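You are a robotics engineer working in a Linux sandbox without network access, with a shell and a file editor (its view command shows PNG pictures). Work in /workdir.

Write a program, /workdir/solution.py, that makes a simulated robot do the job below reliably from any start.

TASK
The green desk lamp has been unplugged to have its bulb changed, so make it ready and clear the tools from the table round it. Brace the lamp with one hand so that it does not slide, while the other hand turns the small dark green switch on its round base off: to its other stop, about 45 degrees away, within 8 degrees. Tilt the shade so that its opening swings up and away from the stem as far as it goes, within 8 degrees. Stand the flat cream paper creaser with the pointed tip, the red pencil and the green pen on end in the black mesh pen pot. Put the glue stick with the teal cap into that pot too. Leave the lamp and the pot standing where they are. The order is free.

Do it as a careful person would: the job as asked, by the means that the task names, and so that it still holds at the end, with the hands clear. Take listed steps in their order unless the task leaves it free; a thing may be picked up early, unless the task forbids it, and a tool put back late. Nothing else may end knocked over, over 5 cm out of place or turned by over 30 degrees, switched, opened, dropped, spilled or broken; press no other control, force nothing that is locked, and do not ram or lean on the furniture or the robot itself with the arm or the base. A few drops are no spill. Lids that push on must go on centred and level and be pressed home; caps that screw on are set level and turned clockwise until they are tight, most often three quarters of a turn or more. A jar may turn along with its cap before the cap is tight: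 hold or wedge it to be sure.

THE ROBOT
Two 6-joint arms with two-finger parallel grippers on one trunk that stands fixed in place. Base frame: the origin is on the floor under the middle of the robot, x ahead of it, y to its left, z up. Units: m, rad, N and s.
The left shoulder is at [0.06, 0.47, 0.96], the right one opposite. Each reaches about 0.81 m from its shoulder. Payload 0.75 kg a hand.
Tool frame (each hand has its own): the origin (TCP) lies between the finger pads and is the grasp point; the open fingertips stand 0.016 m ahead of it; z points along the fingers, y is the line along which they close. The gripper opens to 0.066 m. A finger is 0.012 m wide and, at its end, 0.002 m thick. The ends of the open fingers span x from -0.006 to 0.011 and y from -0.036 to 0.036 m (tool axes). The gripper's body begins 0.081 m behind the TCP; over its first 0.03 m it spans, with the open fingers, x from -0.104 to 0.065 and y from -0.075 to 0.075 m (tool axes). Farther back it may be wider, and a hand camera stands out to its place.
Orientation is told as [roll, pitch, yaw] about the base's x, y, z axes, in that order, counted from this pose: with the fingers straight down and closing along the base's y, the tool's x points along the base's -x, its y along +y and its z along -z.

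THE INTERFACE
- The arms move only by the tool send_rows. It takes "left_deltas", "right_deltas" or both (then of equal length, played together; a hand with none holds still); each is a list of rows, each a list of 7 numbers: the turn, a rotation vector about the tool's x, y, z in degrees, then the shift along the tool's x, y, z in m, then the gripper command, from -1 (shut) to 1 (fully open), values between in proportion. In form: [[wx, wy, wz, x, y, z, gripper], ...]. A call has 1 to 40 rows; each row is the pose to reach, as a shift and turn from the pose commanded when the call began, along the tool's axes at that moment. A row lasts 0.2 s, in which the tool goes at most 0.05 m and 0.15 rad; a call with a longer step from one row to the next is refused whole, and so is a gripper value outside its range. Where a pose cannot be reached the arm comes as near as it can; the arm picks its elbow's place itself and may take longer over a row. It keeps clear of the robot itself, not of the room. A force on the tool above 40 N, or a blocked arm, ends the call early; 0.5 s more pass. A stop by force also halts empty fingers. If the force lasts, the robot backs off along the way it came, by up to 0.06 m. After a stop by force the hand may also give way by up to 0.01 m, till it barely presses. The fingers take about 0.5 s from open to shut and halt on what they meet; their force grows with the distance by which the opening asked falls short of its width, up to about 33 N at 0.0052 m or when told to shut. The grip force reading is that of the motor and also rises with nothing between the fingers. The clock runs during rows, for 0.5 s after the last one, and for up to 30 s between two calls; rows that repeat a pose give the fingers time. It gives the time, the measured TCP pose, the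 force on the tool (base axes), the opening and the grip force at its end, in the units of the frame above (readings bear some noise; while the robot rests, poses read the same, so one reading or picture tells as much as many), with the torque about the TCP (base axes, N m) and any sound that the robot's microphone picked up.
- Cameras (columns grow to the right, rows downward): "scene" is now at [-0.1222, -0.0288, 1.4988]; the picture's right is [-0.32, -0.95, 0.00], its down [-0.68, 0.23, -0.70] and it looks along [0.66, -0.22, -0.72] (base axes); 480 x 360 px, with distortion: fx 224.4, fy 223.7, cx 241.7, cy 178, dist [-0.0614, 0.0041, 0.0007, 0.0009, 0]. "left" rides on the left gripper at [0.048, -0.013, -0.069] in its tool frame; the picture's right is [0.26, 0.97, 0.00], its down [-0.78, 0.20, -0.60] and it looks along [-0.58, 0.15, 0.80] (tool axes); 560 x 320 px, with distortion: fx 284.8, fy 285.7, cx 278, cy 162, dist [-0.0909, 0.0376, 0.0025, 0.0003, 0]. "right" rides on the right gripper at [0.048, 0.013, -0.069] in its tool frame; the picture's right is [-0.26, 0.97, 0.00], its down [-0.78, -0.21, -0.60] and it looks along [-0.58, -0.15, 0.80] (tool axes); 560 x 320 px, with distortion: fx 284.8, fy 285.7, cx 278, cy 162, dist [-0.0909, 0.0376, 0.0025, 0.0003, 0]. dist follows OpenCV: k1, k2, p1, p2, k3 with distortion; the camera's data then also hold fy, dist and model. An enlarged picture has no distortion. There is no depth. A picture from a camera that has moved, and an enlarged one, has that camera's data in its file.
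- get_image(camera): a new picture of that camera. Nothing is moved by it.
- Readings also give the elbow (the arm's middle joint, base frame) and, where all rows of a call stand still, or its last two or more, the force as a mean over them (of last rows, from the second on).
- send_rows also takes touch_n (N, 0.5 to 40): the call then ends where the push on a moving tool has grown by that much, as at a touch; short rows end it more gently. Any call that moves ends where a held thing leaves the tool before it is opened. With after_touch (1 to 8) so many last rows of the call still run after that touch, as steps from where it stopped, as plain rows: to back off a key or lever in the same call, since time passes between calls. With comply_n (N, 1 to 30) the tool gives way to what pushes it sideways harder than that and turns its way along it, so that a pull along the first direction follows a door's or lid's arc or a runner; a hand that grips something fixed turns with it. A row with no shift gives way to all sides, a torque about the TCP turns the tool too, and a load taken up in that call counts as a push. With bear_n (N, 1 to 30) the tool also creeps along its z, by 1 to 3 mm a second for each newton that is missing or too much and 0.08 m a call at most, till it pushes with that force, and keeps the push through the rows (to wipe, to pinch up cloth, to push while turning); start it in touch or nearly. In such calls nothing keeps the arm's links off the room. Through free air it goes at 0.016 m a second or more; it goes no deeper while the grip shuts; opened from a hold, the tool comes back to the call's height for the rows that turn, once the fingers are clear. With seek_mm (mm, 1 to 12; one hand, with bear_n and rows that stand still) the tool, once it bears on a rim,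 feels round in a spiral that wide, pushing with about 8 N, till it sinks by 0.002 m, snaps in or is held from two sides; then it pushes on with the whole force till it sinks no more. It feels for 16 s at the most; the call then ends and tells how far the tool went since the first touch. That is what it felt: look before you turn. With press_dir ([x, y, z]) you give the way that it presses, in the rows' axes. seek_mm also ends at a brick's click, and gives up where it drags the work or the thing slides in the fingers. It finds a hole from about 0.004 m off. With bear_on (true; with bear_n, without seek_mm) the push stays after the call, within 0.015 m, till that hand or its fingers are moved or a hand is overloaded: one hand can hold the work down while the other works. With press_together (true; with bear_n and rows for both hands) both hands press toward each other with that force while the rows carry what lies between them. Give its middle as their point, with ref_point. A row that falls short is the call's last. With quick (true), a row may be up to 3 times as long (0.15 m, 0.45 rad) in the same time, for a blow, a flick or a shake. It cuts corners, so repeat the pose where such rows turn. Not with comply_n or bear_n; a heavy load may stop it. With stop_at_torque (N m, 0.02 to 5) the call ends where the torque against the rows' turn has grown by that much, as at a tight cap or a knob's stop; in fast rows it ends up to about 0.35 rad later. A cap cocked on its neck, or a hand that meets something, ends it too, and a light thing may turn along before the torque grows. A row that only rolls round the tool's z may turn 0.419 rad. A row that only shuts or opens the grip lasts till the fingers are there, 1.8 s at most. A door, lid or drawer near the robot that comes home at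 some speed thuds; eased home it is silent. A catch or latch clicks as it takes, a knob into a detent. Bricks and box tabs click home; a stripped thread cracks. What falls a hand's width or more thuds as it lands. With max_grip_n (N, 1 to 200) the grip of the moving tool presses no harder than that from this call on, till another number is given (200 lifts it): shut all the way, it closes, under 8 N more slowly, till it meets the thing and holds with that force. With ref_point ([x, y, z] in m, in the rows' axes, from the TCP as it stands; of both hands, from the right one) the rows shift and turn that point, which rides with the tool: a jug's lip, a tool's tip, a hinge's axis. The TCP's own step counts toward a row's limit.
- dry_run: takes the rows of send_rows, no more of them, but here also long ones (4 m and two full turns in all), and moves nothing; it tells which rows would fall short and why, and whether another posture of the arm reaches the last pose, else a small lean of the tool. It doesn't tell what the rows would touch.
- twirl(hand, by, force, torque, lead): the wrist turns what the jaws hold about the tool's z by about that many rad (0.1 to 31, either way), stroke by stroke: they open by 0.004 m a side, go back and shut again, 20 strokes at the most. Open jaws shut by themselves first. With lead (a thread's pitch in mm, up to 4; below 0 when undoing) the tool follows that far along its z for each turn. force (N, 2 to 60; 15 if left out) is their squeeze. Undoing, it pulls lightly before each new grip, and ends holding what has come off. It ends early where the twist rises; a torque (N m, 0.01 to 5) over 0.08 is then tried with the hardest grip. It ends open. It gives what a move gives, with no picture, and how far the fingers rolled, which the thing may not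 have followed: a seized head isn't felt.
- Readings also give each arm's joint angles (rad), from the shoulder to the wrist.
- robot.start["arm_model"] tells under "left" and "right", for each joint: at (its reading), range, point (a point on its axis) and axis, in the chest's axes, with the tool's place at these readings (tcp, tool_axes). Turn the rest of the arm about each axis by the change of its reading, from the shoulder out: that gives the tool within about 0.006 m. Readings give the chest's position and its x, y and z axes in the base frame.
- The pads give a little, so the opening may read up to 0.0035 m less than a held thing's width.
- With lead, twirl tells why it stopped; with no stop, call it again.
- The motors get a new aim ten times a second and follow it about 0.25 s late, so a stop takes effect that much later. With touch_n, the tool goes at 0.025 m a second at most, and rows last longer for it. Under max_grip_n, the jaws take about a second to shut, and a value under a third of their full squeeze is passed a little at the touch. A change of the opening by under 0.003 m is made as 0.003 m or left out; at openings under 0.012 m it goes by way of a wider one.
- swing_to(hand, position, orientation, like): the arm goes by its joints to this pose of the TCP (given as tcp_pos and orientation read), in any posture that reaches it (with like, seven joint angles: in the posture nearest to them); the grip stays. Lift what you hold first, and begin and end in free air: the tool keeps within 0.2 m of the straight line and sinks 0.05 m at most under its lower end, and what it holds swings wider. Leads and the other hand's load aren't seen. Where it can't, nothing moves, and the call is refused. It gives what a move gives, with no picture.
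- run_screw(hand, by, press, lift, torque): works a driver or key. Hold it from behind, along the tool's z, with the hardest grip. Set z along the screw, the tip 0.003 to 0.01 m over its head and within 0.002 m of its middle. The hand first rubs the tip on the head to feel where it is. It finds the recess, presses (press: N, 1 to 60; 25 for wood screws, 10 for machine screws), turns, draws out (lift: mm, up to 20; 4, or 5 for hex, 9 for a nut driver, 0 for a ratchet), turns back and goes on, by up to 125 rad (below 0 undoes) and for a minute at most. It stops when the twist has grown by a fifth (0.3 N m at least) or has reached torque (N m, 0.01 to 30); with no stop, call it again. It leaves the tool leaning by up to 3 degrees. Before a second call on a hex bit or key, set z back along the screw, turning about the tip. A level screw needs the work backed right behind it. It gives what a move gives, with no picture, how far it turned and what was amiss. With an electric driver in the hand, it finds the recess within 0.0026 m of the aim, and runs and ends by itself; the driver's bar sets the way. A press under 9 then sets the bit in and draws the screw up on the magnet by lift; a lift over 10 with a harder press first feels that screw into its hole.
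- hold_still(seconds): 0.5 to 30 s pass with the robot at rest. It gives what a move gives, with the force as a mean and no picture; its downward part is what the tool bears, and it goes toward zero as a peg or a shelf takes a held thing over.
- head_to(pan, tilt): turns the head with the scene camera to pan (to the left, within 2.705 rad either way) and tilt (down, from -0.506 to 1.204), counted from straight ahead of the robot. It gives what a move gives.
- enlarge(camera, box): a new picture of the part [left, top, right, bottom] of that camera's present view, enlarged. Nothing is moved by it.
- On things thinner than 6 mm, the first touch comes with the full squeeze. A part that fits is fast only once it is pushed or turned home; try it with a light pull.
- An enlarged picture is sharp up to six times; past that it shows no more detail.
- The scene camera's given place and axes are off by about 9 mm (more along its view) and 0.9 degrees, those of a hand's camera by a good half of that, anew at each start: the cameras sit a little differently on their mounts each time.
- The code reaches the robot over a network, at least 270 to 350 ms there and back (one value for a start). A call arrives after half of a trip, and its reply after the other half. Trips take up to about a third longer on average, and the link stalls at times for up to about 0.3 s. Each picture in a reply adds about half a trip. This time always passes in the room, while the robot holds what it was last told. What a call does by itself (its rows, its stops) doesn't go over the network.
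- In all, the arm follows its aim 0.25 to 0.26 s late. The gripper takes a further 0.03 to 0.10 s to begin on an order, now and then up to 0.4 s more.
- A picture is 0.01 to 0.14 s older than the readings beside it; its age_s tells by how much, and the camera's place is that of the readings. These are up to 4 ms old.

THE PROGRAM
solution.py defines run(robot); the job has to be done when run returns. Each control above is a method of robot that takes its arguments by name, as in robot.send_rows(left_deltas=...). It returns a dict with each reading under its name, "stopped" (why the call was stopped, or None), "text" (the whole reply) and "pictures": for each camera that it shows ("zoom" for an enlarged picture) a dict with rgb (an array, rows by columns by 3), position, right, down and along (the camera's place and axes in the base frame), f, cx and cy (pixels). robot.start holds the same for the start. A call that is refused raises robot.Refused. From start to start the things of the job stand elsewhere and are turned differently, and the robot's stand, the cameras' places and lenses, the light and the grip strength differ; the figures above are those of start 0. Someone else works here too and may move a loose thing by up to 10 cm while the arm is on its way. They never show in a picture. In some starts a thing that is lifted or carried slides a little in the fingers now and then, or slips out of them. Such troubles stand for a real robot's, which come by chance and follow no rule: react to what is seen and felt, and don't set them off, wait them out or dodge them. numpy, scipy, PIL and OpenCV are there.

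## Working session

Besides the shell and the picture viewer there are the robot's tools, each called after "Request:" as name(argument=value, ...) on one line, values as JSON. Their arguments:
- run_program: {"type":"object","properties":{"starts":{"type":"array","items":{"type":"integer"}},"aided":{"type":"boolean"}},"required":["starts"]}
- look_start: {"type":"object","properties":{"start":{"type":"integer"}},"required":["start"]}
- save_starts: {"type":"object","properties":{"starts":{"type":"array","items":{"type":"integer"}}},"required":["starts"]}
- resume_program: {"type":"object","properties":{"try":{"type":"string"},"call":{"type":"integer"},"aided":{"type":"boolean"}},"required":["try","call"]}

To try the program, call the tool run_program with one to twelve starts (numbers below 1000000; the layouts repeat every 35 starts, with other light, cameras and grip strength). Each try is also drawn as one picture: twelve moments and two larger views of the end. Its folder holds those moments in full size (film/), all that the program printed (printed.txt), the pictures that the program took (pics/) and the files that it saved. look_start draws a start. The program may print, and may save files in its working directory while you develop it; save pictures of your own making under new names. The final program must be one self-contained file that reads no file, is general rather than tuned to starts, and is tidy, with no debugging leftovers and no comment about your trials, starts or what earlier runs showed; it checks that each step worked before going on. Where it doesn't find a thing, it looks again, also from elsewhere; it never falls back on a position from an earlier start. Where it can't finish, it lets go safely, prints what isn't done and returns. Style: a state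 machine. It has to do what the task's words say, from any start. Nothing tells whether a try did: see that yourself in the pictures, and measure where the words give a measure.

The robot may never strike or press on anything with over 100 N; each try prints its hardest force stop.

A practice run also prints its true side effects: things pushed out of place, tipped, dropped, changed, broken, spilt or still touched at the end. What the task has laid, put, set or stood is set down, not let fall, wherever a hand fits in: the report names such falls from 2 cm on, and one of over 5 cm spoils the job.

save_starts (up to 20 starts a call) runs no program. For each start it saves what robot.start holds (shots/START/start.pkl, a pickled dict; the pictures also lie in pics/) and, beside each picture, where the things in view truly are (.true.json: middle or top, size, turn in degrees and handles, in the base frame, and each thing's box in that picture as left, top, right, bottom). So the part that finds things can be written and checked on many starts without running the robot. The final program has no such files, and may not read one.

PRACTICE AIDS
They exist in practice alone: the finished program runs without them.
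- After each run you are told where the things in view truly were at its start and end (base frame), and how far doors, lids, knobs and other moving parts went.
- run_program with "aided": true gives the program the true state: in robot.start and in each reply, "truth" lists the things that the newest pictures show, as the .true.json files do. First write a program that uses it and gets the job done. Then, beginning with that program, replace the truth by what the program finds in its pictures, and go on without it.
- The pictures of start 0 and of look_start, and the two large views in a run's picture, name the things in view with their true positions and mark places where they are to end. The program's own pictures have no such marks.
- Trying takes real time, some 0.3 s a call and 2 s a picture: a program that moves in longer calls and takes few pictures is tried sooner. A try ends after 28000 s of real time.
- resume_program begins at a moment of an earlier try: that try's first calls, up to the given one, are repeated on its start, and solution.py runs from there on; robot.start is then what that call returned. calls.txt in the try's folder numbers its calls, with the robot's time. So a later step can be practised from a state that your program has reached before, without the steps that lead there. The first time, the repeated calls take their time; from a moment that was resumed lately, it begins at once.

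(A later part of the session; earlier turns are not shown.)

Request:
run_program(starts=[329,346,322,315,326,334,340,339,344,328,347,327])

```text
start 329: the program ran to its end; ended at 771 s after 271 calls; force stops 0; side effects: none; picture: runs/040_start329/film.png
truly, at the start (base frame, m): green desk lamp middle [0.464, -0.076, 0.939], turned 6.0 degrees; lamp switch middle [0.397, -0.1, 0.79], turned to 45.0 degrees (shut 0.0, open 45.0); lamp shade middle [0.488, -0.112, 1.063], turned to 0.1 degrees (shut -35.0, open 20.0); bone folder middle [0.49, -0.281, 0.752], turned 104.0 degrees; pen pot middle [0.286, 0.188, 0.799], turned -155.0 degrees; pencil middle [0.294, 0.338, 0.754], turned -46.0 degrees; pen middle [0.295, -0.031, 0.755], turned -64.0 degrees; glue stick middle [0.325, -0.273, 0.798], turned -144.0 degrees
truly, at the end (base frame, m): green desk lamp middle [0.465, -0.076, 0.939], turned 8.0 degrees; lamp switch middle [0.394, -0.113, 0.782], turned to -0.0 degrees (shut 0.0, open 45.0); lamp shade middle [0.493, -0.14, 1.095], turned to -34.8 degrees (shut -35.0, open 20.0); bone folder middle [0.298, 0.199, 0.829], turned -86.0 degrees; pen pot middle [0.286, 0.188, 0.799], turned -155.0 degrees; pencil middle [0.305, 0.176, 0.828], turned -164.0 degrees; pen middle [0.281, 0.187, 0.812], turned 31.0 degrees; glue stick middle [0.269, 0.199, 0.803], turned -37.0 degrees
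truly, parts that move: lamp switch turns from 0 (shut) to 45 (open) degrees: 45 at the start, 0 to 45 on the way, -0 at the end; lamp shade turns from -35 (shut) to 20 (open) degrees: 0.1 at the start, -35 to 0.8 on the way, -34.8 at the end; glue gun switch slides from 0 (shut) to 7 (open) mm: 0 at the start, 0 to 0 on the way, 0 at the end; glue gun trigger slides from 0 (shut) to 12 (open) mm: -0 at the start, -0 to -0 on the way, -0 at the end
The job is done.

start 346: the program ran to its end; ended at 853 s after 293 calls; force stops 0; side effects: none; picture: runs/040_start346/film.png
truly, at the start (base frame, m): green desk lamp middle [0.425, -0.015, 0.939], turned 179.0 degrees; lamp switch middle [0.494, 0.001, 0.79], turned to 45.0 degrees (shut 0.0, open 45.0); lamp shade middle [0.406, 0.023, 1.063], turned to 0.1 degrees (shut -35.0, open 20.0); bone folder middle [0.293, -0.256, 0.752], turned 65.0 degrees; pen pot middle [0.463, 0.152, 0.799], turned 88.0 degrees; pencil middle [0.36, 0.238, 0.754], turned 62.0 degrees; pen middle [0.303, 0.115, 0.755], turned -160.0 degrees; glue stick middle [0.394, -0.216, 0.798], turned -139.0 degrees
truly, at the end (base frame, m): green desk lamp middle [0.424, -0.015, 0.939], turned 179.0 degrees; lamp switch middle [0.499, 0.009, 0.782], turned to -0.0 degrees (shut 0.0, open 45.0); lamp shade middle [0.406, 0.052, 1.095], turned to -34.7 degrees (shut -35.0, open 20.0); bone folder middle [0.476, 0.168, 0.827], turned -82.0 degrees; pen pot middle [0.463, 0.152, 0.799], turned 88.0 degrees; pencil middle [0.461, 0.174, 0.838], turned 37.0 degrees; pen middle [0.456, 0.149, 0.812], turned -126.0 degrees; glue stick middle [0.463, 0.128, 0.802], turned 94.0 degrees
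truly, parts that move: lamp switch turns from 0 (shut) to 45 (open) degrees: 45 at the start, 0 to 45 on the way, -0 at the end; lamp shade turns from -35 (shut) to 20 (open) degrees: 0.1 at the start, -35 to 0.7 on the way, -34.7 at the end
The job is done.

start 322: the program ran to its end; ended at 834 s after 301 calls; force stops 0; side effects: none; picture: runs/040_start322/film.png
truly, at the start (base frame, m): green desk lamp middle [0.58, 0.02, 0.939], turned -90.0 degrees; lamp shade middle [0.542, 0.0, 1.063], turned to 0.1 degrees (shut -35.0, open 20.0); bone folder middle [0.557, -0.263, 0.752], turned 83.0 degrees; pen pot middle [0.557, 0.177, 0.799], turned -169.0 degrees; pencil middle [0.429, 0.303, 0.754], turned 144.0 degrees; pen middle [0.403, 0.076, 0.755], turned 109.0 degrees; glue stick middle [0.465, -0.064, 0.798], turned -109.0 degrees
truly, at the end (base frame, m): green desk lamp middle [0.58, 0.019, 0.939], turned -86.0 degrees; lamp switch middle [0.549, 0.092, 0.782], turned to -0.0 degrees (shut 0.0, open 45.0); lamp shade middle [0.515, -0.005, 1.095], turned to -34.7 degrees (shut -35.0, open 20.0); bone folder middle [0.569, 0.191, 0.839], turned -83.0 degrees; pen pot middle [0.557, 0.177, 0.799], turned -169.0 degrees; pencil middle [0.551, 0.156, 0.829], turned -62.0 degrees; pen middle [0.555, 0.17, 0.814], turned -63.0 degrees; glue stick middle [0.574, 0.168, 0.802], turned -31.0 degrees
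truly, parts that move: lamp shade turns from -35 (shut) to 20 (open) degrees: 0.1 at the start, -35 to 0.7 on the way, -34.7 at the end; lamp switch turns from 0 (shut) to 45 (open) degrees: 45 at the start, -0 to 45 on the way, -0 at the end
Setback in take: the fingers missed the paper creaser.
The job is done.

start 315: the program ran to its end; ended at 753 s after 250 calls; force stops 0; side effects: none; picture: runs/040_start315/film.png
truly, at the start (base frame, m): green desk lamp middle [0.53, -0.03, 0.939], turned -90.0 degrees; lamp switch middle [0.512, 0.039, 0.79], turned to 45.0 degrees (shut 0.0, open 45.0); lamp shade middle [0.492, -0.05, 1.063], turned to 0.1 degrees (shut -35.0, open 20.0); bone folder middle [0.522, -0.172, 0.752], turned 163.0 degrees; pen pot middle [0.44, 0.14, 0.799], turned 108.0 degrees; pencil middle [0.321, 0.111, 0.754], turned 112.0 degrees; pen middle [0.353, -0.069, 0.755], turned 175.0 degrees; glue stick middle [0.411, -0.014, 0.798], turned 170.0 degrees
truly, at the end (base frame, m): green desk lamp middle [0.529, -0.031, 0.939], turned -91.0 degrees; lamp switch middle [0.505, 0.044, 0.782], turned to -0.0 degrees (shut 0.0, open 45.0); lamp shade middle [0.463, -0.05, 1.093], turned to -33.1 degrees (shut -35.0, open 20.0); bone folder middle [0.432, 0.162, 0.83], turned -130.0 degrees; pen pot middle [0.44, 0.14, 0.799], turned 107.0 degrees; pencil middle [0.436, 0.119, 0.83], turned -81.0 degrees; pen middle [0.443, 0.135, 0.813], turned -73.0 degrees; glue stick middle [0.46, 0.138, 0.802], turned -60.0 degrees
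truly, parts that move: lamp switch turns from 0 (shut) to 45 (open) degrees: 45 at the start, 0 to 45 on the way, -0 at the end; lamp shade turns from -35 (shut) to 20 (open) degrees: 0.1 at the start, -34 to 0.7 on the way, -33.1 at the end
The job is done.

start 326: the program ran to its end; ended at 862 s after 299 calls; force stops 0; side effects: none; picture: runs/040_start326/film.png
truly, at the start (base frame, m): green desk lamp middle [0.463, -0.016, 0.939], turned 175.0 degrees; lamp switch middle [0.534, -0.005, 0.79], turned to 45.0 degrees (shut 0.0, open 45.0); lamp shade middle [0.447, 0.023, 1.063], turned to 0.1 degrees (shut -35.0, open 20.0); bone folder middle [0.373, -0.237, 0.752], turned 31.0 degrees; pen pot middle [0.412, 0.349, 0.799], turned -161.0 degrees; pencil middle [0.341, 0.234, 0.754], turned 179.0 degrees; pen middle [0.264, 0.135, 0.755], turned 112.0 degrees; glue stick middle [0.25, -0.076, 0.798], turned 72.0 degrees
truly, at the end (base frame, m): green desk lamp middle [0.463, -0.015, 0.939], turned 175.0 degrees; lamp switch middle [0.54, 0.004, 0.782], turned to -0.0 degrees (shut 0.0, open 45.0); lamp shade middle [0.45, 0.054, 1.095], turned to -34.7 degrees (shut -35.0, open 20.0); bone folder middle [0.398, 0.357, 0.829], turned -84.0 degrees; pen pot middle [0.412, 0.349, 0.799], turned -161.0 degrees; pencil middle [0.424, 0.337, 0.826], turned -31.0 degrees; pen middle [0.424, 0.349, 0.813], turned -118.0 degrees; glue stick middle [0.413, 0.366, 0.802], turned -130.0 degrees
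truly, parts that move: lamp switch turns from 0 (shut) to 45 (open) degrees: 45 at the start, 0 to 45 on the way, -0 at the end; lamp shade turns from -35 (shut) to 20 (open) degrees: 0.1 at the start, -35 to 0.7 on the way, -34.7 at the end; glue gun trigger slides from 0 (shut) to 12 (open) mm: -0 at the start, -0 to -0 on the way, -0 at the end
Setback in reach: the paper creaser is not where it was.
The job is done.

start 334: the program ran to its end; ended at 828 s after 294 calls; force stops 0; side effects: none; picture: runs/040_start334/film.png
truly, at the start (base frame, m): green desk lamp middle [0.503, -0.061, 0.939], turned -81.0 degrees; lamp switch middle [0.475, 0.005, 0.79], turned to 45.0 degrees (shut 0.0, open 45.0); lamp shade middle [0.469, -0.086, 1.063], turned to 0.1 degrees (shut -35.0, open 20.0); bone folder middle [0.518, -0.28, 0.752], turned 77.0 degrees; pen pot middle [0.495, 0.339, 0.799], turned -167.0 degrees; pencil middle [0.456, 0.129, 0.754], turned 41.0 degrees; pen middle [0.313, 0.018, 0.755], turned 64.0 degrees; glue stick middle [0.302, -0.158, 0.798], turned -131.0 degrees
truly, at the end (base frame, m): green desk lamp middle [0.502, -0.062, 0.939], turned -82.0 degrees; lamp shade middle [0.439, -0.091, 1.095], turned to -34.8 degrees (shut -35.0, open 20.0); bone folder middle [0.499, 0.351, 0.828], turned -176.0 degrees; pen pot middle [0.49, 0.342, 0.799], turned -168.0 degrees; pencil middle [0.464, 0.338, 0.83], turned 66.0 degrees; pen middle [0.492, 0.335, 0.813], turned -103.0 degrees; glue stick middle [0.511, 0.336, 0.803], turned -71.0 degrees
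truly, parts that move: lamp switch turns from 0 (shut) to 45 (open) degrees: 45 at the start, -0 to 45 on the way, -0 at the end; lamp shade turns from -35 (shut) to 20 (open) degrees: 0.1 at the start, -35 to 0.7 on the way, -34.8 at the end; glue gun trigger slides from 0 (shut) to 12 (open) mm: -0 at the start, -0 to -0 on the way, -0 at the end; glue gun switch slides from 0 (shut) to 7 (open) mm: 0 at the start, 0 to 0 on the way, 0 at the end
The job is done.

start 340: the program ran to its end; ended at 747 s after 261 calls; force stops 0; side effects: none; picture: runs/040_start340/film.png
truly, at the start (base frame, m): green desk lamp middle [0.53, -0.063, 0.939], turned -90.0 degrees; lamp shade middle [0.492, -0.083, 1.063], turned to 0.0 degrees (shut -35.0, open 20.0); bone folder middle [0.49, -0.293, 0.752], turned -103.0 degrees; pen pot middle [0.442, 0.28, 0.799], turned -65.0 degrees; pencil middle [0.318, 0.27, 0.754], turned -57.0 degrees; pen middle [0.343, 0.1, 0.755], turned 46.0 degrees; glue stick middle [0.34, -0.107, 0.798], turned 171.0 degrees
truly, at the end (base frame, m): green desk lamp middle [0.531, -0.064, 0.939], turned -91.0 degrees; lamp shade middle [0.464, -0.082, 1.095], turned to -34.5 degrees (shut -35.0, open 20.0); bone folder middle [0.44, 0.266, 0.828], turned 38.0 degrees; pen pot middle [0.442, 0.28, 0.799], turned -65.0 degrees; pencil middle [0.461, 0.279, 0.826], turned 136.0 degrees; pen middle [0.44, 0.276, 0.813], turned 38.0 degrees; glue stick middle [0.424, 0.285, 0.803], turned 130.0 degrees
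truly, parts that move: lamp shade turns from -35 (shut) to 20 (open) degrees: 0 at the start, -35 to 0.7 on the way, -34.5 at the end; lamp switch turns from 0 (shut) to 45 (open) degrees: 45 at the start, 0 to 45 on the way, -0 at the end; glue gun switch slides from 0 (shut) to 7 (open) mm: 0 at the start, 0 to 0 on the way, 0 at the end; glue gun trigger slides from 0 (shut) to 12 (open) mm: -0 at the start, -0 to -0 on the way, -0 at the end
The job is done.

start 339: the program ran to its end; ended at 777 s after 257 calls; force stops 0; side effects: none; picture: runs/040_start339/film.png
truly, at the start (base frame, m): green desk lamp middle [0.573, -0.056, 0.943], turned 162.0 degrees; lamp switch middle [0.642, -0.066, 0.793], turned to 45.0 degrees (shut 0.0, open 45.0); lamp shade middle [0.566, -0.01, 1.063], turned to 1.7 degrees (shut -35.0, open 20.0); bone folder middle [0.447, -0.293, 0.752], turned -140.0 degrees; pen pot middle [0.366, 0.233, 0.799], turned 170.0 degrees; pencil middle [0.354, 0.133, 0.754], turned -173.0 degrees; pen middle [0.36, 0.029, 0.755], turned -82.0 degrees; glue stick middle [0.384, -0.107, 0.798], turned -16.0 degrees
truly, at the end (base frame, m): green desk lamp middle [0.567, -0.057, 0.939], turned 159.0 degrees; lamp switch middle [0.646, -0.059, 0.782], turned to -0.0 degrees (shut 0.0, open 45.0); lamp shade middle [0.573, 0.013, 1.095], turned to -34.7 degrees (shut -35.0, open 20.0); bone folder middle [0.351, 0.234, 0.827], turned 25.0 degrees; pen pot middle [0.366, 0.233, 0.799], turned 170.0 degrees; pencil middle [0.342, 0.246, 0.832], turned -152.0 degrees; pen middle [0.355, 0.224, 0.814], turned 105.0 degrees; glue stick middle [0.38, 0.215, 0.802], turned -97.0 degrees
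truly, parts that move: lamp switch turns from 0 (shut) to 45 (open) degrees: 45 at the start, 0 to 45 on the way, -0 at the end; lamp shade turns from -35 (shut) to 20 (open) degrees: 1.7 at the start, -35 to 2.5 on the way, -34.7 at the end; glue gun switch slides from 0 (shut) to 7 (open) mm: 0 at the start, 0 to 0 on the way, 0 at the end
The job is done.

start 344: the program ran to its end; ended at 938 s after 328 calls; force stops 0; side effects: none; picture: runs/040_start344/film.png
truly, at the start (base frame, m): green desk lamp middle [0.53, -0.03, 0.939], turned -90.0 degrees; lamp shade middle [0.492, -0.05, 1.063], turned to 0.1 degrees (shut -35.0, open 20.0); bone folder middle [0.4, -0.245, 0.752], turned 165.0 degrees; pen pot middle [0.469, 0.26, 0.799], turned -57.0 degrees; pencil middle [0.344, 0.263, 0.754], turned -60.0 degrees; pen middle [0.34, -0.141, 0.755], turned 9.0 degrees; glue stick middle [0.449, -0.159, 0.798], turned 152.0 degrees
truly, at the end (base frame, m): green desk lamp middle [0.529, -0.031, 0.939], turned -91.0 degrees; lamp switch middle [0.505, 0.044, 0.782], turned to -0.0 degrees (shut 0.0, open 45.0); lamp shade middle [0.463, -0.049, 1.095], turned to -34.3 degrees (shut -35.0, open 20.0); bone folder middle [0.479, 0.243, 0.827], turned 79.0 degrees; pen pot middle [0.469, 0.26, 0.799], turned -57.0 degrees; pencil middle [0.463, 0.239, 0.835], turned 89.0 degrees; pen middle [0.449, 0.246, 0.822], turned 10.0 degrees; glue stick middle [0.467, 0.284, 0.802], turned -162.0 degrees
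truly, parts that move: lamp shade turns from -35 (shut) to 20 (open) degrees: 0.1 at the start, -34.7 to 0.6 on the way, -34.3 at the end; lamp switch turns from 0 (shut) to 45 (open) degrees: 45 at the start, 0 to 45 on the way, -0 at the end
Setback in enter: the glue stick did not pass the pot's mouth freely.
Setback in reach: the pen is not where it was.
The job is done.

start 328: the program ran to its end; ended at 722 s after 258 calls; force stops 0; side effects: none; picture: runs/040_start328/film.png
truly, at the start (base frame, m): green desk lamp middle [0.48, 0.02, 0.939], turned -90.0 degrees; lamp switch middle [0.462, 0.089, 0.79], turned to 45.0 degrees (shut 0.0, open 45.0); lamp shade middle [0.442, 0.0, 1.063], turned to 0.1 degrees (shut -35.0, open 20.0); bone folder middle [0.403, -0.203, 0.752], turned -108.0 degrees; pen pot middle [0.362, 0.314, 0.799], turned 88.0 degrees; pencil middle [0.382, 0.198, 0.754], turned 0.0 degrees; pen middle [0.301, 0.02, 0.755], turned 147.0 degrees; glue stick middle [0.314, -0.113, 0.798], turned -148.0 degrees
truly, at the end (base frame, m): green desk lamp middle [0.481, 0.019, 0.939], turned -91.0 degrees; lamp shade middle [0.413, 0.001, 1.095], turned to -34.8 degrees (shut -35.0, open 20.0); bone folder middle [0.37, 0.287, 0.835], turned 89.0 degrees; pen pot middle [0.362, 0.314, 0.799], turned 88.0 degrees; pencil middle [0.382, 0.302, 0.829], turned 98.0 degrees; pen middle [0.343, 0.305, 0.82], turned -150.0 degrees; glue stick middle [0.355, 0.333, 0.802], turned -36.0 degrees
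truly, parts that move: lamp switch turns from 0 (shut) to 45 (open) degrees: 45 at the start, 0 to 45 on the way, -0 at the end; lamp shade turns from -35 (shut) to 20 (open) degrees: 0.1 at the start, -35 to 0.7 on the way, -34.8 at the end; glue gun switch slides from 0 (shut) to 7 (open) mm: 0 at the start, 0 to 0 on the way, 0 at the end
The job is done.

start 347: the program ran to its end; ended at 859 s after 272 calls; force stops 0; side effects: none; picture: runs/040_start347/film.png
truly, at the start (base frame, m): green desk lamp middle [0.48, -0.03, 0.939], turned -90.0 degrees; lamp switch middle [0.462, 0.039, 0.79], turned to 45.0 degrees (shut 0.0, open 45.0); lamp shade middle [0.442, -0.05, 1.063], turned to 0.1 degrees (shut -35.0, open 20.0); bone folder middle [0.465, -0.234, 0.752], turned 102.0 degrees; pen pot middle [0.387, 0.228, 0.799], turned 81.0 degrees; pencil middle [0.396, 0.128, 0.754], turned 180.0 degrees; pen middle [0.309, -0.026, 0.755], turned -179.0 degrees; glue stick middle [0.259, -0.141, 0.798], turned -79.0 degrees
truly, at the end (base frame, m): green desk lamp middle [0.48, -0.032, 0.939], turned -91.0 degrees; lamp switch middle [0.455, 0.044, 0.782], turned to -0.0 degrees (shut 0.0, open 45.0); lamp shade middle [0.413, -0.05, 1.095], turned to -34.3 degrees (shut -35.0, open 20.0); bone folder middle [0.391, 0.24, 0.827], turned -145.0 degrees; pen pot middle [0.387, 0.228, 0.799], turned 81.0 degrees; pencil middle [0.39, 0.252, 0.83], turned 33.0 degrees; pen middle [0.384, 0.223, 0.814], turned -106.0 degrees; glue stick middle [0.399, 0.211, 0.803], turned -149.0 degrees
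truly, parts that move: lamp switch turns from 0 (shut) to 45 (open) degrees: 45 at the start, 0 to 45 on the way, -0 at the end; lamp shade turns from -35 (shut) to 20 (open) degrees: 0.1 at the start, -35 to 0.6 on the way, -34.3 at the end
Setback in reach: the paper creaser is not where it was.
The job is done.

start 327: the program ran to its end; ended at 871 s after 308 calls; force stops 0; side effects: none; picture: runs/040_start327/film.png
truly, at the start (base frame, m): green desk lamp middle [0.519, -0.074, 0.939], turned 21.0 degrees; lamp switch middle [0.461, -0.115, 0.79], turned to 45.0 degrees (shut 0.0, open 45.0); lamp shade middle [0.551, -0.102, 1.063], turned to 0.1 degrees (shut -35.0, open 20.0); bone folder middle [0.409, -0.267, 0.752], turned -167.0 degrees; pen pot middle [0.458, 0.282, 0.799], turned -4.0 degrees; pencil middle [0.342, 0.288, 0.754], turned 65.0 degrees; pen middle [0.308, -0.135, 0.755], turned 96.0 degrees; glue stick middle [0.374, -0.114, 0.798], turned 35.0 degrees
truly, at the end (base frame, m): green desk lamp middle [0.521, -0.071, 0.939], turned 24.0 degrees; lamp switch middle [0.463, -0.126, 0.782], turned to -0.0 degrees (shut 0.0, open 45.0); lamp shade middle [0.566, -0.124, 1.095], turned to -34.7 degrees (shut -35.0, open 20.0); bone folder middle [0.463, 0.264, 0.829], turned 49.0 degrees; pen pot middle [0.458, 0.282, 0.799], turned -4.0 degrees; pencil middle [0.475, 0.278, 0.826], turned 135.0 degrees; pen middle [0.459, 0.274, 0.814], turned -135.0 degrees; glue stick middle [0.44, 0.28, 0.803], turned 0.0 degrees
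truly, parts that move: lamp switch turns from 0 (shut) to 45 (open) degrees: 45 at the start, 0 to 45 on the way, -0 at the end; lamp shade turns from -35 (shut) to 20 (open) degrees: 0.1 at the start, -35 to 0.7 on the way, -34.7 at the end; glue gun switch slides from 0 (shut) to 7 (open) mm: 0 at the start, 0 to 0 on the way, 0 at the end
Setback in take: the fingers missed the paper creaser.
The job is done.
```

```bash
cd /workdir && md5sum solution.py dev/final_040.py && wc -l solution.py && grep -n -i -E "truth|open\(|pickle|\.json|debug|TODO" solution.py | head; ls; ls dev | head -80
```

```text
8625dfee1bba210e083ba7dadcce8eb1  solution.py
8625dfee1bba210e083ba7dadcce8eb1  dev/final_040.py
2162 solution.py
__pycache__
dev
final_018.py
mont.py
pics
runs
shots
solution.py
src
start0
truth.py
v
ba.py
c1.py
c2.py
c3.py
c4.pkl
c4.py
c5.py
c6.pkl
c6.py
c7.py
c8.pkl
c8.py
c9.py
common.py
d1.py
d2.py
e1.py
e2.py
e3.py
e4.py
e5.py
e6.py
e7.py
ed.py
ed1.py
f1.py
fake.py
final_023.py
final_026.py
final_031.py
final_035.py
final_040.py
g.py
g1.pkl
g1.py
g2.py
g3.py
i1.pkl
i1.py
i2.py
i2_0.pkl
i2_1.pkl
i3.pkl
i3.py
i4.py
i5.py
j1.py
j2.py
j3.py
j4.py
j5.py
k1.py
k2.py
k3.py
k4.py
k5.pkl
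k5.py
k6.py
k7.py
k8.py
k9.py
l1.py
l2.py
lampmoves.py
lampviews.pkl
lay.py
lib0.py
m1.py
n.sh
o0.txt
o1.txt
off.py
p1.py
p2.py
p3.py
p4.py
p5.py
pot1.pkl
pot1.py
pot2.py
```

Request:
run_program(starts=[316,317,318,319,320,321,323,324,325,330,331,332])

```text
start 316: the program ran to its end; ended at 749 s after 275 calls; force stops 0; side effects: none; picture: runs/041_start316/film.png
truly, at the start (base frame, m): green desk lamp middle [0.469, -0.044, 0.939], turned -171.0 degrees; lamp switch middle [0.535, -0.015, 0.79], turned to 45.0 degrees (shut 0.0, open 45.0); lamp shade middle [0.443, -0.01, 1.063], turned to 0.0 degrees (shut -35.0, open 20.0); bone folder middle [0.458, -0.267, 0.752], turned -76.0 degrees; pen pot middle [0.372, 0.276, 0.799], turned 96.0 degrees; pencil middle [0.329, 0.158, 0.754], turned 17.0 degrees; pen middle [0.358, 0.092, 0.755], turned -172.0 degrees; glue stick middle [0.332, -0.014, 0.798], turned 167.0 degrees
truly, at the end (base frame, m): green desk lamp middle [0.466, -0.044, 0.939], turned -171.0 degrees; lamp switch middle [0.536, -0.007, 0.782], turned to -0.0 degrees (shut 0.0, open 45.0); lamp shade middle [0.437, 0.019, 1.095], turned to -34.7 degrees (shut -35.0, open 20.0); bone folder middle [0.383, 0.261, 0.826], turned 86.0 degrees; pen pot middle [0.372, 0.276, 0.799], turned 96.0 degrees; pencil middle [0.347, 0.26, 0.837], turned 12.0 degrees; pen middle [0.352, 0.282, 0.82], turned 150.0 degrees; glue stick middle [0.362, 0.296, 0.802], turned 4.0 degrees
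truly, parts that move: lamp switch turns from 0 (shut) to 45 (open) degrees: 45 at the start, 0 to 45 on the way, -0 at the end; lamp shade turns from -35 (shut) to 20 (open) degrees: 0 at the start, -35 to 0.8 on the way, -34.7 at the end; glue gun trigger slides from 0 (shut) to 12 (open) mm: -0 at the start, -0 to -0 on the way, -0 at the end
Setback in push: there is no clear way for the arm.
The job is done.

start 317: the program ran to its end; ended at 869 s after 308 calls; force stops 0; side effects: none; picture: runs/041_start317/film.png
truly, at the start (base frame, m): green desk lamp middle [0.58, -0.03, 0.939], turned -90.0 degrees; lamp shade middle [0.542, -0.05, 1.063], turned to 0.1 degrees (shut -35.0, open 20.0); bone folder middle [0.519, -0.294, 0.752], turned -157.0 degrees; pen pot middle [0.508, 0.257, 0.799], turned 99.0 degrees; pencil middle [0.405, 0.169, 0.754], turned 120.0 degrees; pen middle [0.349, -0.038, 0.755], turned -72.0 degrees; glue stick middle [0.468, -0.079, 0.798], turned 4.0 degrees
truly, at the end (base frame, m): green desk lamp middle [0.58, -0.03, 0.939], turned -91.0 degrees; lamp switch middle [0.556, 0.045, 0.782], turned to -0.0 degrees (shut 0.0, open 45.0); lamp shade middle [0.513, -0.048, 1.095], turned to -34.4 degrees (shut -35.0, open 20.0); bone folder middle [0.491, 0.251, 0.83], turned 77.0 degrees; pen pot middle [0.508, 0.257, 0.799], turned 99.0 degrees; pencil middle [0.534, 0.245, 0.834], turned -87.0 degrees; pen middle [0.518, 0.256, 0.813], turned 111.0 degrees; glue stick middle [0.505, 0.24, 0.802], turned 29.0 degrees
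truly, parts that move: lamp shade turns from -35 (shut) to 20 (open) degrees: 0.1 at the start, -35 to 0.7 on the way, -34.4 at the end; lamp switch turns from 0 (shut) to 45 (open) degrees: 45 at the start, 0 to 45 on the way, -0 at the end
Setback in aim: the left arm was stopped: stopped in row 5 (left hand): the held thing left the tool; the commanded pose is now the measured one.
The job is done.

start 318: the program ran to its end; ended at 776 s after 278 calls; force stops 0; side effects: none; picture: runs/041_start318/film.png
truly, at the start (base frame, m): green desk lamp middle [0.506, -0.047, 0.939], turned -2.0 degrees; lamp switch middle [0.436, -0.062, 0.79], turned to 45.0 degrees (shut 0.0, open 45.0); lamp shade middle [0.524, -0.085, 1.063], turned to 0.0 degrees (shut -35.0, open 20.0); bone folder middle [0.485, -0.286, 0.752], turned -107.0 degrees; pen pot middle [0.496, 0.248, 0.799], turned 10.0 degrees; pencil middle [0.299, 0.256, 0.754], turned 87.0 degrees; pen middle [0.383, 0.096, 0.755], turned -28.0 degrees; glue stick middle [0.337, -0.059, 0.798], turned -98.0 degrees
truly, at the end (base frame, m): green desk lamp middle [0.51, -0.047, 0.939], turned 2.0 degrees; lamp switch middle [0.436, -0.075, 0.782], turned to -0.0 degrees (shut 0.0, open 45.0); lamp shade middle [0.531, -0.113, 1.095], turned to -34.7 degrees (shut -35.0, open 20.0); bone folder middle [0.494, 0.262, 0.831], turned 70.0 degrees; pen pot middle [0.496, 0.248, 0.799], turned 10.0 degrees; pencil middle [0.482, 0.227, 0.83], turned -74.0 degrees; pen middle [0.501, 0.248, 0.813], turned 140.0 degrees; glue stick middle [0.518, 0.257, 0.802], turned 5.0 degrees
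truly, parts that move: lamp switch turns from 0 (shut) to 45 (open) degrees: 45 at the start, 0 to 45 on the way, -0 at the end; lamp shade turns from -35 (shut) to 20 (open) degrees: 0 at the start, -35 to 0.7 on the way, -34.7 at the end; glue gun switch slides from 0 (shut) to 7 (open) mm: 0 at the start, 0 to 0 on the way, 0 at the end; glue gun trigger slides from 0 (shut) to 12 (open) mm: -0 at the start, -0 to -0 on the way, -0 at the end
Setback in take: the left arm was stopped: stopped in row 11 (left hand): the held thing left the tool; the commanded pose is now the measured one.
Setback in reach: the paper creaser is not where it was.
The job is done.

start 319: the program ran to its end; ended at 772 s after 271 calls; force stops 0; side effects: green lamp plug tipped; green lamp plug was pushed out of place; picture: runs/041_start319/film.png
truly, at the start (base frame, m): green desk lamp middle [0.547, -0.035, 0.941], turned 135.0 degrees; lamp shade middle [0.559, 0.005, 1.062], turned to 2.5 degrees (shut -35.0, open 20.0); bone folder middle [0.536, -0.206, 0.752], turned 169.0 degrees; pen pot middle [0.446, 0.203, 0.799], turned -104.0 degrees; pencil middle [0.379, 0.286, 0.754], turned -89.0 degrees; pen middle [0.299, -0.056, 0.755], turned -103.0 degrees; glue stick middle [0.382, -0.158, 0.798], turned -94.0 degrees
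truly, at the end (base frame, m): green desk lamp middle [0.543, -0.031, 0.941], turned 138.0 degrees; lamp switch middle [0.614, -0.064, 0.783], turned to -0.0 degrees (shut 0.0, open 45.0); lamp shade middle [0.575, 0.034, 1.095], turned to -34.4 degrees (shut -35.0, open 20.0); bone folder middle [0.425, 0.211, 0.83], turned 117.0 degrees; pen pot middle [0.446, 0.203, 0.799], turned -104.0 degrees; pencil middle [0.431, 0.198, 0.825], turned -4.0 degrees; pen middle [0.452, 0.202, 0.812], turned 139.0 degrees; glue stick middle [0.466, 0.212, 0.802], turned -129.0 degrees
truly, parts that move: lamp shade turns from -35 (shut) to 20 (open) degrees: 2.5 at the start, -35 to 2.9 on the way, -34.4 at the end; lamp switch turns from 0 (shut) to 45 (open) degrees: 45 at the start, -0 to 45 on the way, -0 at the end; glue gun trigger slides from 0 (shut) to 12 (open) mm: -0 at the start, -0 to -0 on the way, -0 at the end
Setback in take: the fingers missed the paper creaser.
The job is done.

start 320: the program ran to its end; ended at 825 s after 287 calls; force stops 0; side effects: none; picture: runs/041_start320/film.png
truly, at the start (base frame, m): green desk lamp middle [0.59, -0.047, 0.939], turned -5.0 degrees; lamp shade middle [0.606, -0.086, 1.063], turned to 0.0 degrees (shut -35.0, open 20.0); bone folder middle [0.462, -0.276, 0.752], turned 91.0 degrees; pen pot middle [0.517, 0.349, 0.799], turned 12.0 degrees; pencil middle [0.381, 0.317, 0.754], turned -68.0 degrees; pen middle [0.362, 0.074, 0.755], turned 110.0 degrees; glue stick middle [0.461, -0.102, 0.798], turned 0.0 degrees
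truly, at the end (base frame, m): green desk lamp middle [0.589, -0.048, 0.939], turned 0.0 degrees; lamp switch middle [0.514, -0.074, 0.782], turned to -0.0 degrees (shut 0.0, open 45.0); lamp shade middle [0.608, -0.115, 1.095], turned to -34.6 degrees (shut -35.0, open 20.0); bone folder middle [0.51, 0.327, 0.828], turned 122.0 degrees; pen pot middle [0.517, 0.349, 0.799], turned 12.0 degrees; pencil middle [0.533, 0.336, 0.83], turned 84.0 degrees; pen middle [0.51, 0.346, 0.813], turned 175.0 degrees; glue stick middle [0.511, 0.365, 0.802], turned 96.0 degrees
truly, parts that move: lamp shade turns from -35 (shut) to 20 (open) degrees: 0 at the start, -34.8 to 0.7 on the way, -34.6 at the end; lamp switch turns from 0 (shut) to 45 (open) degrees: 45 at the start, 0 to 45 on the way, -0 at the end; glue gun trigger slides from 0 (shut) to 12 (open) mm: -0 at the start, -0 to -0 on the way, -0 at the end
The job is done.

start 321: the program ran to its end; ended at 891 s after 314 calls; force stops 0; side effects: none; picture: runs/041_start321/film.png
truly, at the start (base frame, m): green desk lamp middle [0.544, -0.055, 0.939], turned 163.0 degrees; lamp shade middle [0.536, -0.013, 1.063], turned to 0.1 degrees (shut -35.0, open 20.0); bone folder middle [0.452, -0.321, 0.752], turned 95.0 degrees; pen pot middle [0.49, 0.275, 0.799], turned 45.0 degrees; pencil middle [0.323, 0.246, 0.754], turned 90.0 degrees; pen middle [0.341, 0.051, 0.755], turned 27.0 degrees; glue stick middle [0.306, -0.21, 0.798], turned 50.0 degrees
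truly, at the end (base frame, m): green desk lamp middle [0.544, -0.054, 0.939], turned 164.0 degrees; lamp shade middle [0.544, 0.016, 1.094], turned to -33.7 degrees (shut -35.0, open 20.0); bone folder middle [0.489, 0.282, 0.834], turned 13.0 degrees; pen pot middle [0.49, 0.275, 0.799], turned 45.0 degrees; pencil middle [0.486, 0.246, 0.837], turned -88.0 degrees; pen middle [0.495, 0.272, 0.812], turned 130.0 degrees; glue stick middle [0.51, 0.286, 0.803], turned 31.0 degrees
truly, parts that move: lamp shade turns from -35 (shut) to 20 (open) degrees: 0.1 at the start, -34 to 0.8 on the way, -33.7 at the end; lamp switch turns from 0 (shut) to 45 (open) degrees: 45 at the start, 0 to 45 on the way, -0 at the end; glue gun trigger slides from 0 (shut) to 12 (open) mm: -0 at the start, -0 to -0 on the way, -0 at the end; glue gun switch slides from 0 (shut) to 7 (open) mm: 0 at the start, 0 to 0 on the way, 0 at the end
Setback in aim: the left arm was stopped: stopped in row 9 (left hand): the held thing left the tool; the commanded pose is now the measured one.
Setback in take: the left arm was stopped: stopped in row 11 (left hand): the held thing left the tool; the commanded pose is now the measured one.
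The job is done.

start 323: the program ran to its end; ended at 762 s after 264 calls; force stops 0; side effects: none; picture: runs/041_start323/film.png
truly, at the start (base frame, m): green desk lamp middle [0.531, 0.005, 0.939], turned -176.0 degrees; lamp shade middle [0.508, 0.041, 1.063], turned to 0.1 degrees (shut -35.0, open 20.0); bone folder middle [0.447, -0.242, 0.752], turned -151.0 degrees; pen pot middle [0.456, 0.353, 0.799], turned 145.0 degrees; pencil middle [0.34, 0.15, 0.754], turned -124.0 degrees; pen middle [0.329, -0.025, 0.755], turned -94.0 degrees; glue stick middle [0.409, -0.06, 0.798], turned -109.0 degrees
truly, at the end (base frame, m): green desk lamp middle [0.529, 0.007, 0.939], turned -176.0 degrees; lamp switch middle [0.602, 0.037, 0.782], turned to -0.0 degrees (shut 0.0, open 45.0); lamp shade middle [0.506, 0.072, 1.095], turned to -34.7 degrees (shut -35.0, open 20.0); bone folder middle [0.466, 0.336, 0.826], turned 80.0 degrees; pen pot middle [0.456, 0.353, 0.799], turned 145.0 degrees; pencil middle [0.452, 0.335, 0.834], turned -34.0 degrees; pen middle [0.448, 0.348, 0.814], turned -33.0 degrees; glue stick middle [0.448, 0.369, 0.802], turned -17.0 degrees
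truly, parts that move: lamp shade turns from -35 (shut) to 20 (open) degrees: 0.1 at the start, -35 to 0.8 on the way, -34.7 at the end; lamp switch turns from 0 (shut) to 45 (open) degrees: 45 at the start, 0 to 45 on the way, -0 at the end; glue gun trigger slides from 0 (shut) to 12 (open) mm: -0 at the start, -0 to -0 on the way, -0 at the end; glue gun switch slides from 0 (shut) to 7 (open) mm: 0 at the start, 0 to 0 on the way, 0 at the end
The job is done.

start 324: the program ran to its end; ended at 805 s after 287 calls; force stops 0; side effects: none; picture: runs/041_start324/film.png
truly, at the start (base frame, m): green desk lamp middle [0.53, -0.03, 0.939], turned -90.0 degrees; lamp shade middle [0.492, -0.05, 1.063], turned to 0.1 degrees (shut -35.0, open 20.0); bone folder middle [0.463, -0.255, 0.752], turned -133.0 degrees; pen pot middle [0.478, 0.254, 0.799], turned 21.0 degrees; pencil middle [0.335, 0.082, 0.754], turned -117.0 degrees; pen middle [0.327, -0.051, 0.755], turned 32.0 degrees; glue stick middle [0.438, -0.155, 0.798], turned 20.0 degrees
truly, at the end (base frame, m): green desk lamp middle [0.53, -0.031, 0.939], turned -91.0 degrees; lamp switch middle [0.506, 0.044, 0.782], turned to -0.0 degrees (shut 0.0, open 45.0); lamp shade middle [0.464, -0.049, 1.094], turned to -33.3 degrees (shut -35.0, open 20.0); bone folder middle [0.478, 0.257, 0.833], turned 7.0 degrees; pen pot middle [0.478, 0.254, 0.799], turned 21.0 degrees; pencil middle [0.453, 0.262, 0.831], turned -143.0 degrees; pen middle [0.489, 0.244, 0.818], turned -37.0 degrees; glue stick middle [0.498, 0.264, 0.803], turned -131.0 degrees
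truly, parts that move: lamp shade turns from -35 (shut) to 20 (open) degrees: 0.1 at the start, -34.6 to 0.8 on the way, -33.3 at the end; lamp switch turns from 0 (shut) to 45 (open) degrees: 45 at the start, 0 to 45 on the way, -0 at the end
The job is done.

start 325: the program ran to its end; ended at 878 s after 309 calls; force stops 0; side effects: none; picture: runs/041_start325/film.png
truly, at the start (base frame, m): green desk lamp middle [0.519, -0.068, 0.939], turned -147.0 degrees; lamp switch middle [0.567, -0.015, 0.79], turned to 45.0 degrees (shut 0.0, open 45.0); lamp shade middle [0.482, -0.047, 1.063], turned to 0.1 degrees (shut -35.0, open 20.0); bone folder middle [0.485, -0.297, 0.752], turned 115.0 degrees; pen pot middle [0.433, 0.238, 0.799], turned -80.0 degrees; pencil middle [0.378, 0.149, 0.754], turned -170.0 degrees; pen middle [0.351, 0.006, 0.755], turned 103.0 degrees; glue stick middle [0.399, -0.253, 0.798], turned -18.0 degrees
truly, at the end (base frame, m): green desk lamp middle [0.516, -0.067, 0.939], turned -147.0 degrees; lamp shade middle [0.463, -0.022, 1.095], turned to -34.7 degrees (shut -35.0, open 20.0); bone folder middle [0.445, 0.255, 0.828], turned -73.0 degrees; pen pot middle [0.433, 0.238, 0.799], turned -80.0 degrees; pencil middle [0.428, 0.262, 0.839], turned 40.0 degrees; pen middle [0.421, 0.238, 0.814], turned -121.0 degrees; glue stick middle [0.433, 0.222, 0.802], turned -133.0 degrees
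truly, parts that move: lamp switch turns from 0 (shut) to 45 (open) degrees: 45 at the start, 0 to 45 on the way, -0 at the end; lamp shade turns from -35 (shut) to 20 (open) degrees: 0.1 at the start, -35 to 0.8 on the way, -34.7 at the end; glue gun trigger slides from 0 (shut) to 12 (open) mm: -0 at the start, -0 to -0 on the way, -0 at the end; glue gun switch slides from 0 (shut) to 7 (open) mm: 0 at the start, 0 to 0 on the way, 0 at the end
Setback in take: the fingers missed the pen.
The job is done.

start 330: the program ran to its end; ended at 741 s after 259 calls; force stops 0; side effects: none; picture: runs/041_start330/film.png
truly, at the start (base frame, m): green desk lamp middle [0.412, -0.003, 0.941], turned 105.0 degrees; lamp switch middle [0.444, -0.066, 0.791], turned to 45.0 degrees (shut 0.0, open 45.0); lamp shade middle [0.444, 0.026, 1.062], turned to 1.9 degrees (shut -35.0, open 20.0); bone folder middle [0.376, -0.281, 0.752], turned 20.0 degrees; pen pot middle [0.395, 0.288, 0.799], turned -170.0 degrees; pencil middle [0.327, 0.385, 0.754], turned -11.0 degrees; pen middle [0.25, 0.035, 0.755], turned -101.0 degrees; glue stick middle [0.252, -0.078, 0.798], turned -43.0 degrees
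truly, at the end (base frame, m): green desk lamp middle [0.412, 0.001, 0.941], turned 106.0 degrees; lamp switch middle [0.454, -0.065, 0.783], turned to -0.0 degrees (shut 0.0, open 45.0); lamp shade middle [0.475, 0.039, 1.096], turned to -34.7 degrees (shut -35.0, open 20.0); bone folder middle [0.405, 0.265, 0.833], turned -85.0 degrees; pen pot middle [0.395, 0.288, 0.799], turned -170.0 degrees; pencil middle [0.42, 0.273, 0.834], turned 81.0 degrees; pen middle [0.39, 0.288, 0.813], turned 28.0 degrees; glue stick middle [0.395, 0.312, 0.802], turned 68.0 degrees
truly, parts that move: lamp switch turns from 0 (shut) to 45 (open) degrees: 45 at the start, 0 to 45 on the way, -0 at the end; lamp shade turns from -35 (shut) to 20 (open) degrees: 1.9 at the start, -35 to 2.6 on the way, -34.7 at the end
The job is done.

start 331: the program ran to its end; ended at 850 s after 292 calls; force stops 0; side effects: none; picture: runs/041_start331/film.png
truly, at the start (base frame, m): green desk lamp middle [0.455, 0.092, 0.939], turned -171.0 degrees; lamp switch middle [0.52, 0.121, 0.79], turned to 45.0 degrees (shut 0.0, open 45.0); lamp shade middle [0.429, 0.126, 1.063], turned to 0.1 degrees (shut -35.0, open 20.0); bone folder middle [0.509, -0.215, 0.752], turned 170.0 degrees; pen pot middle [0.501, 0.351, 0.799], turned 5.0 degrees; pencil middle [0.314, 0.272, 0.754], turned 87.0 degrees; pen middle [0.312, 0.068, 0.755], turned -68.0 degrees; glue stick middle [0.389, -0.114, 0.798], turned 57.0 degrees
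truly, at the end (base frame, m): green desk lamp middle [0.456, 0.092, 0.939], turned -171.0 degrees; lamp switch middle [0.526, 0.129, 0.782], turned to -0.0 degrees (shut 0.0, open 45.0); lamp shade middle [0.427, 0.154, 1.095], turned to -34.5 degrees (shut -35.0, open 20.0); bone folder middle [0.492, 0.354, 0.839], turned -146.0 degrees; pen pot middle [0.501, 0.351, 0.799], turned 5.0 degrees; pencil middle [0.497, 0.366, 0.84], turned 126.0 degrees; pen middle [0.502, 0.345, 0.813], turned -107.0 degrees; glue stick middle [0.523, 0.349, 0.802], turned 23.0 degrees
truly, parts that move: lamp switch turns from 0 (shut) to 45 (open) degrees: 45 at the start, 0 to 45 on the way, -0 at the end; lamp shade turns from -35 (shut) to 20 (open) degrees: 0.1 at the start, -35 to 0.7 on the way, -34.5 at the end
The job is done.

start 332: the program ran to its end; ended at 739 s after 262 calls; force stops 0; side effects: none; picture: runs/041_start332/film.png
truly, at the start (base frame, m): green desk lamp middle [0.474, -0.016, 0.939], turned 156.0 degrees; lamp shade middle [0.471, 0.027, 1.063], turned to 0.1 degrees (shut -35.0, open 20.0); bone folder middle [0.375, -0.22, 0.752], turned -57.0 degrees; pen pot middle [0.371, 0.207, 0.799], turned -74.0 degrees; pencil middle [0.311, 0.36, 0.754], turned 169.0 degrees; pen middle [0.277, 0.024, 0.755], turned 138.0 degrees; glue stick middle [0.311, -0.105, 0.798], turned 137.0 degrees
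truly, at the end (base frame, m): green desk lamp middle [0.471, -0.013, 0.939], turned 155.0 degrees; lamp switch middle [0.55, -0.021, 0.782], turned to -0.0 degrees (shut 0.0, open 45.0); lamp shade middle [0.482, 0.056, 1.095], turned to -34.7 degrees (shut -35.0, open 20.0); bone folder middle [0.354, 0.203, 0.83], turned 145.0 degrees; pen pot middle [0.371, 0.207, 0.799], turned -74.0 degrees; pencil middle [0.387, 0.198, 0.84], turned -126.0 degrees; pen middle [0.364, 0.209, 0.813], turned 171.0 degrees; glue stick middle [0.364, 0.227, 0.803], turned -111.0 degrees
truly, parts that move: lamp shade turns from -35 (shut) to 20 (open) degrees: 0.1 at the start, -35 to 0.8 on the way, -34.7 at the end; lamp switch turns from 0 (shut) to 45 (open) degrees: 45 at the start, 0 to 45 on the way, -0 at the end; glue gun trigger slides from 0 (shut) to 12 (open) mm: -0 at the start, -0 to -0 on the way, -0 at the end
Setback in reach: the pen is not where it was.
The job is done.
```

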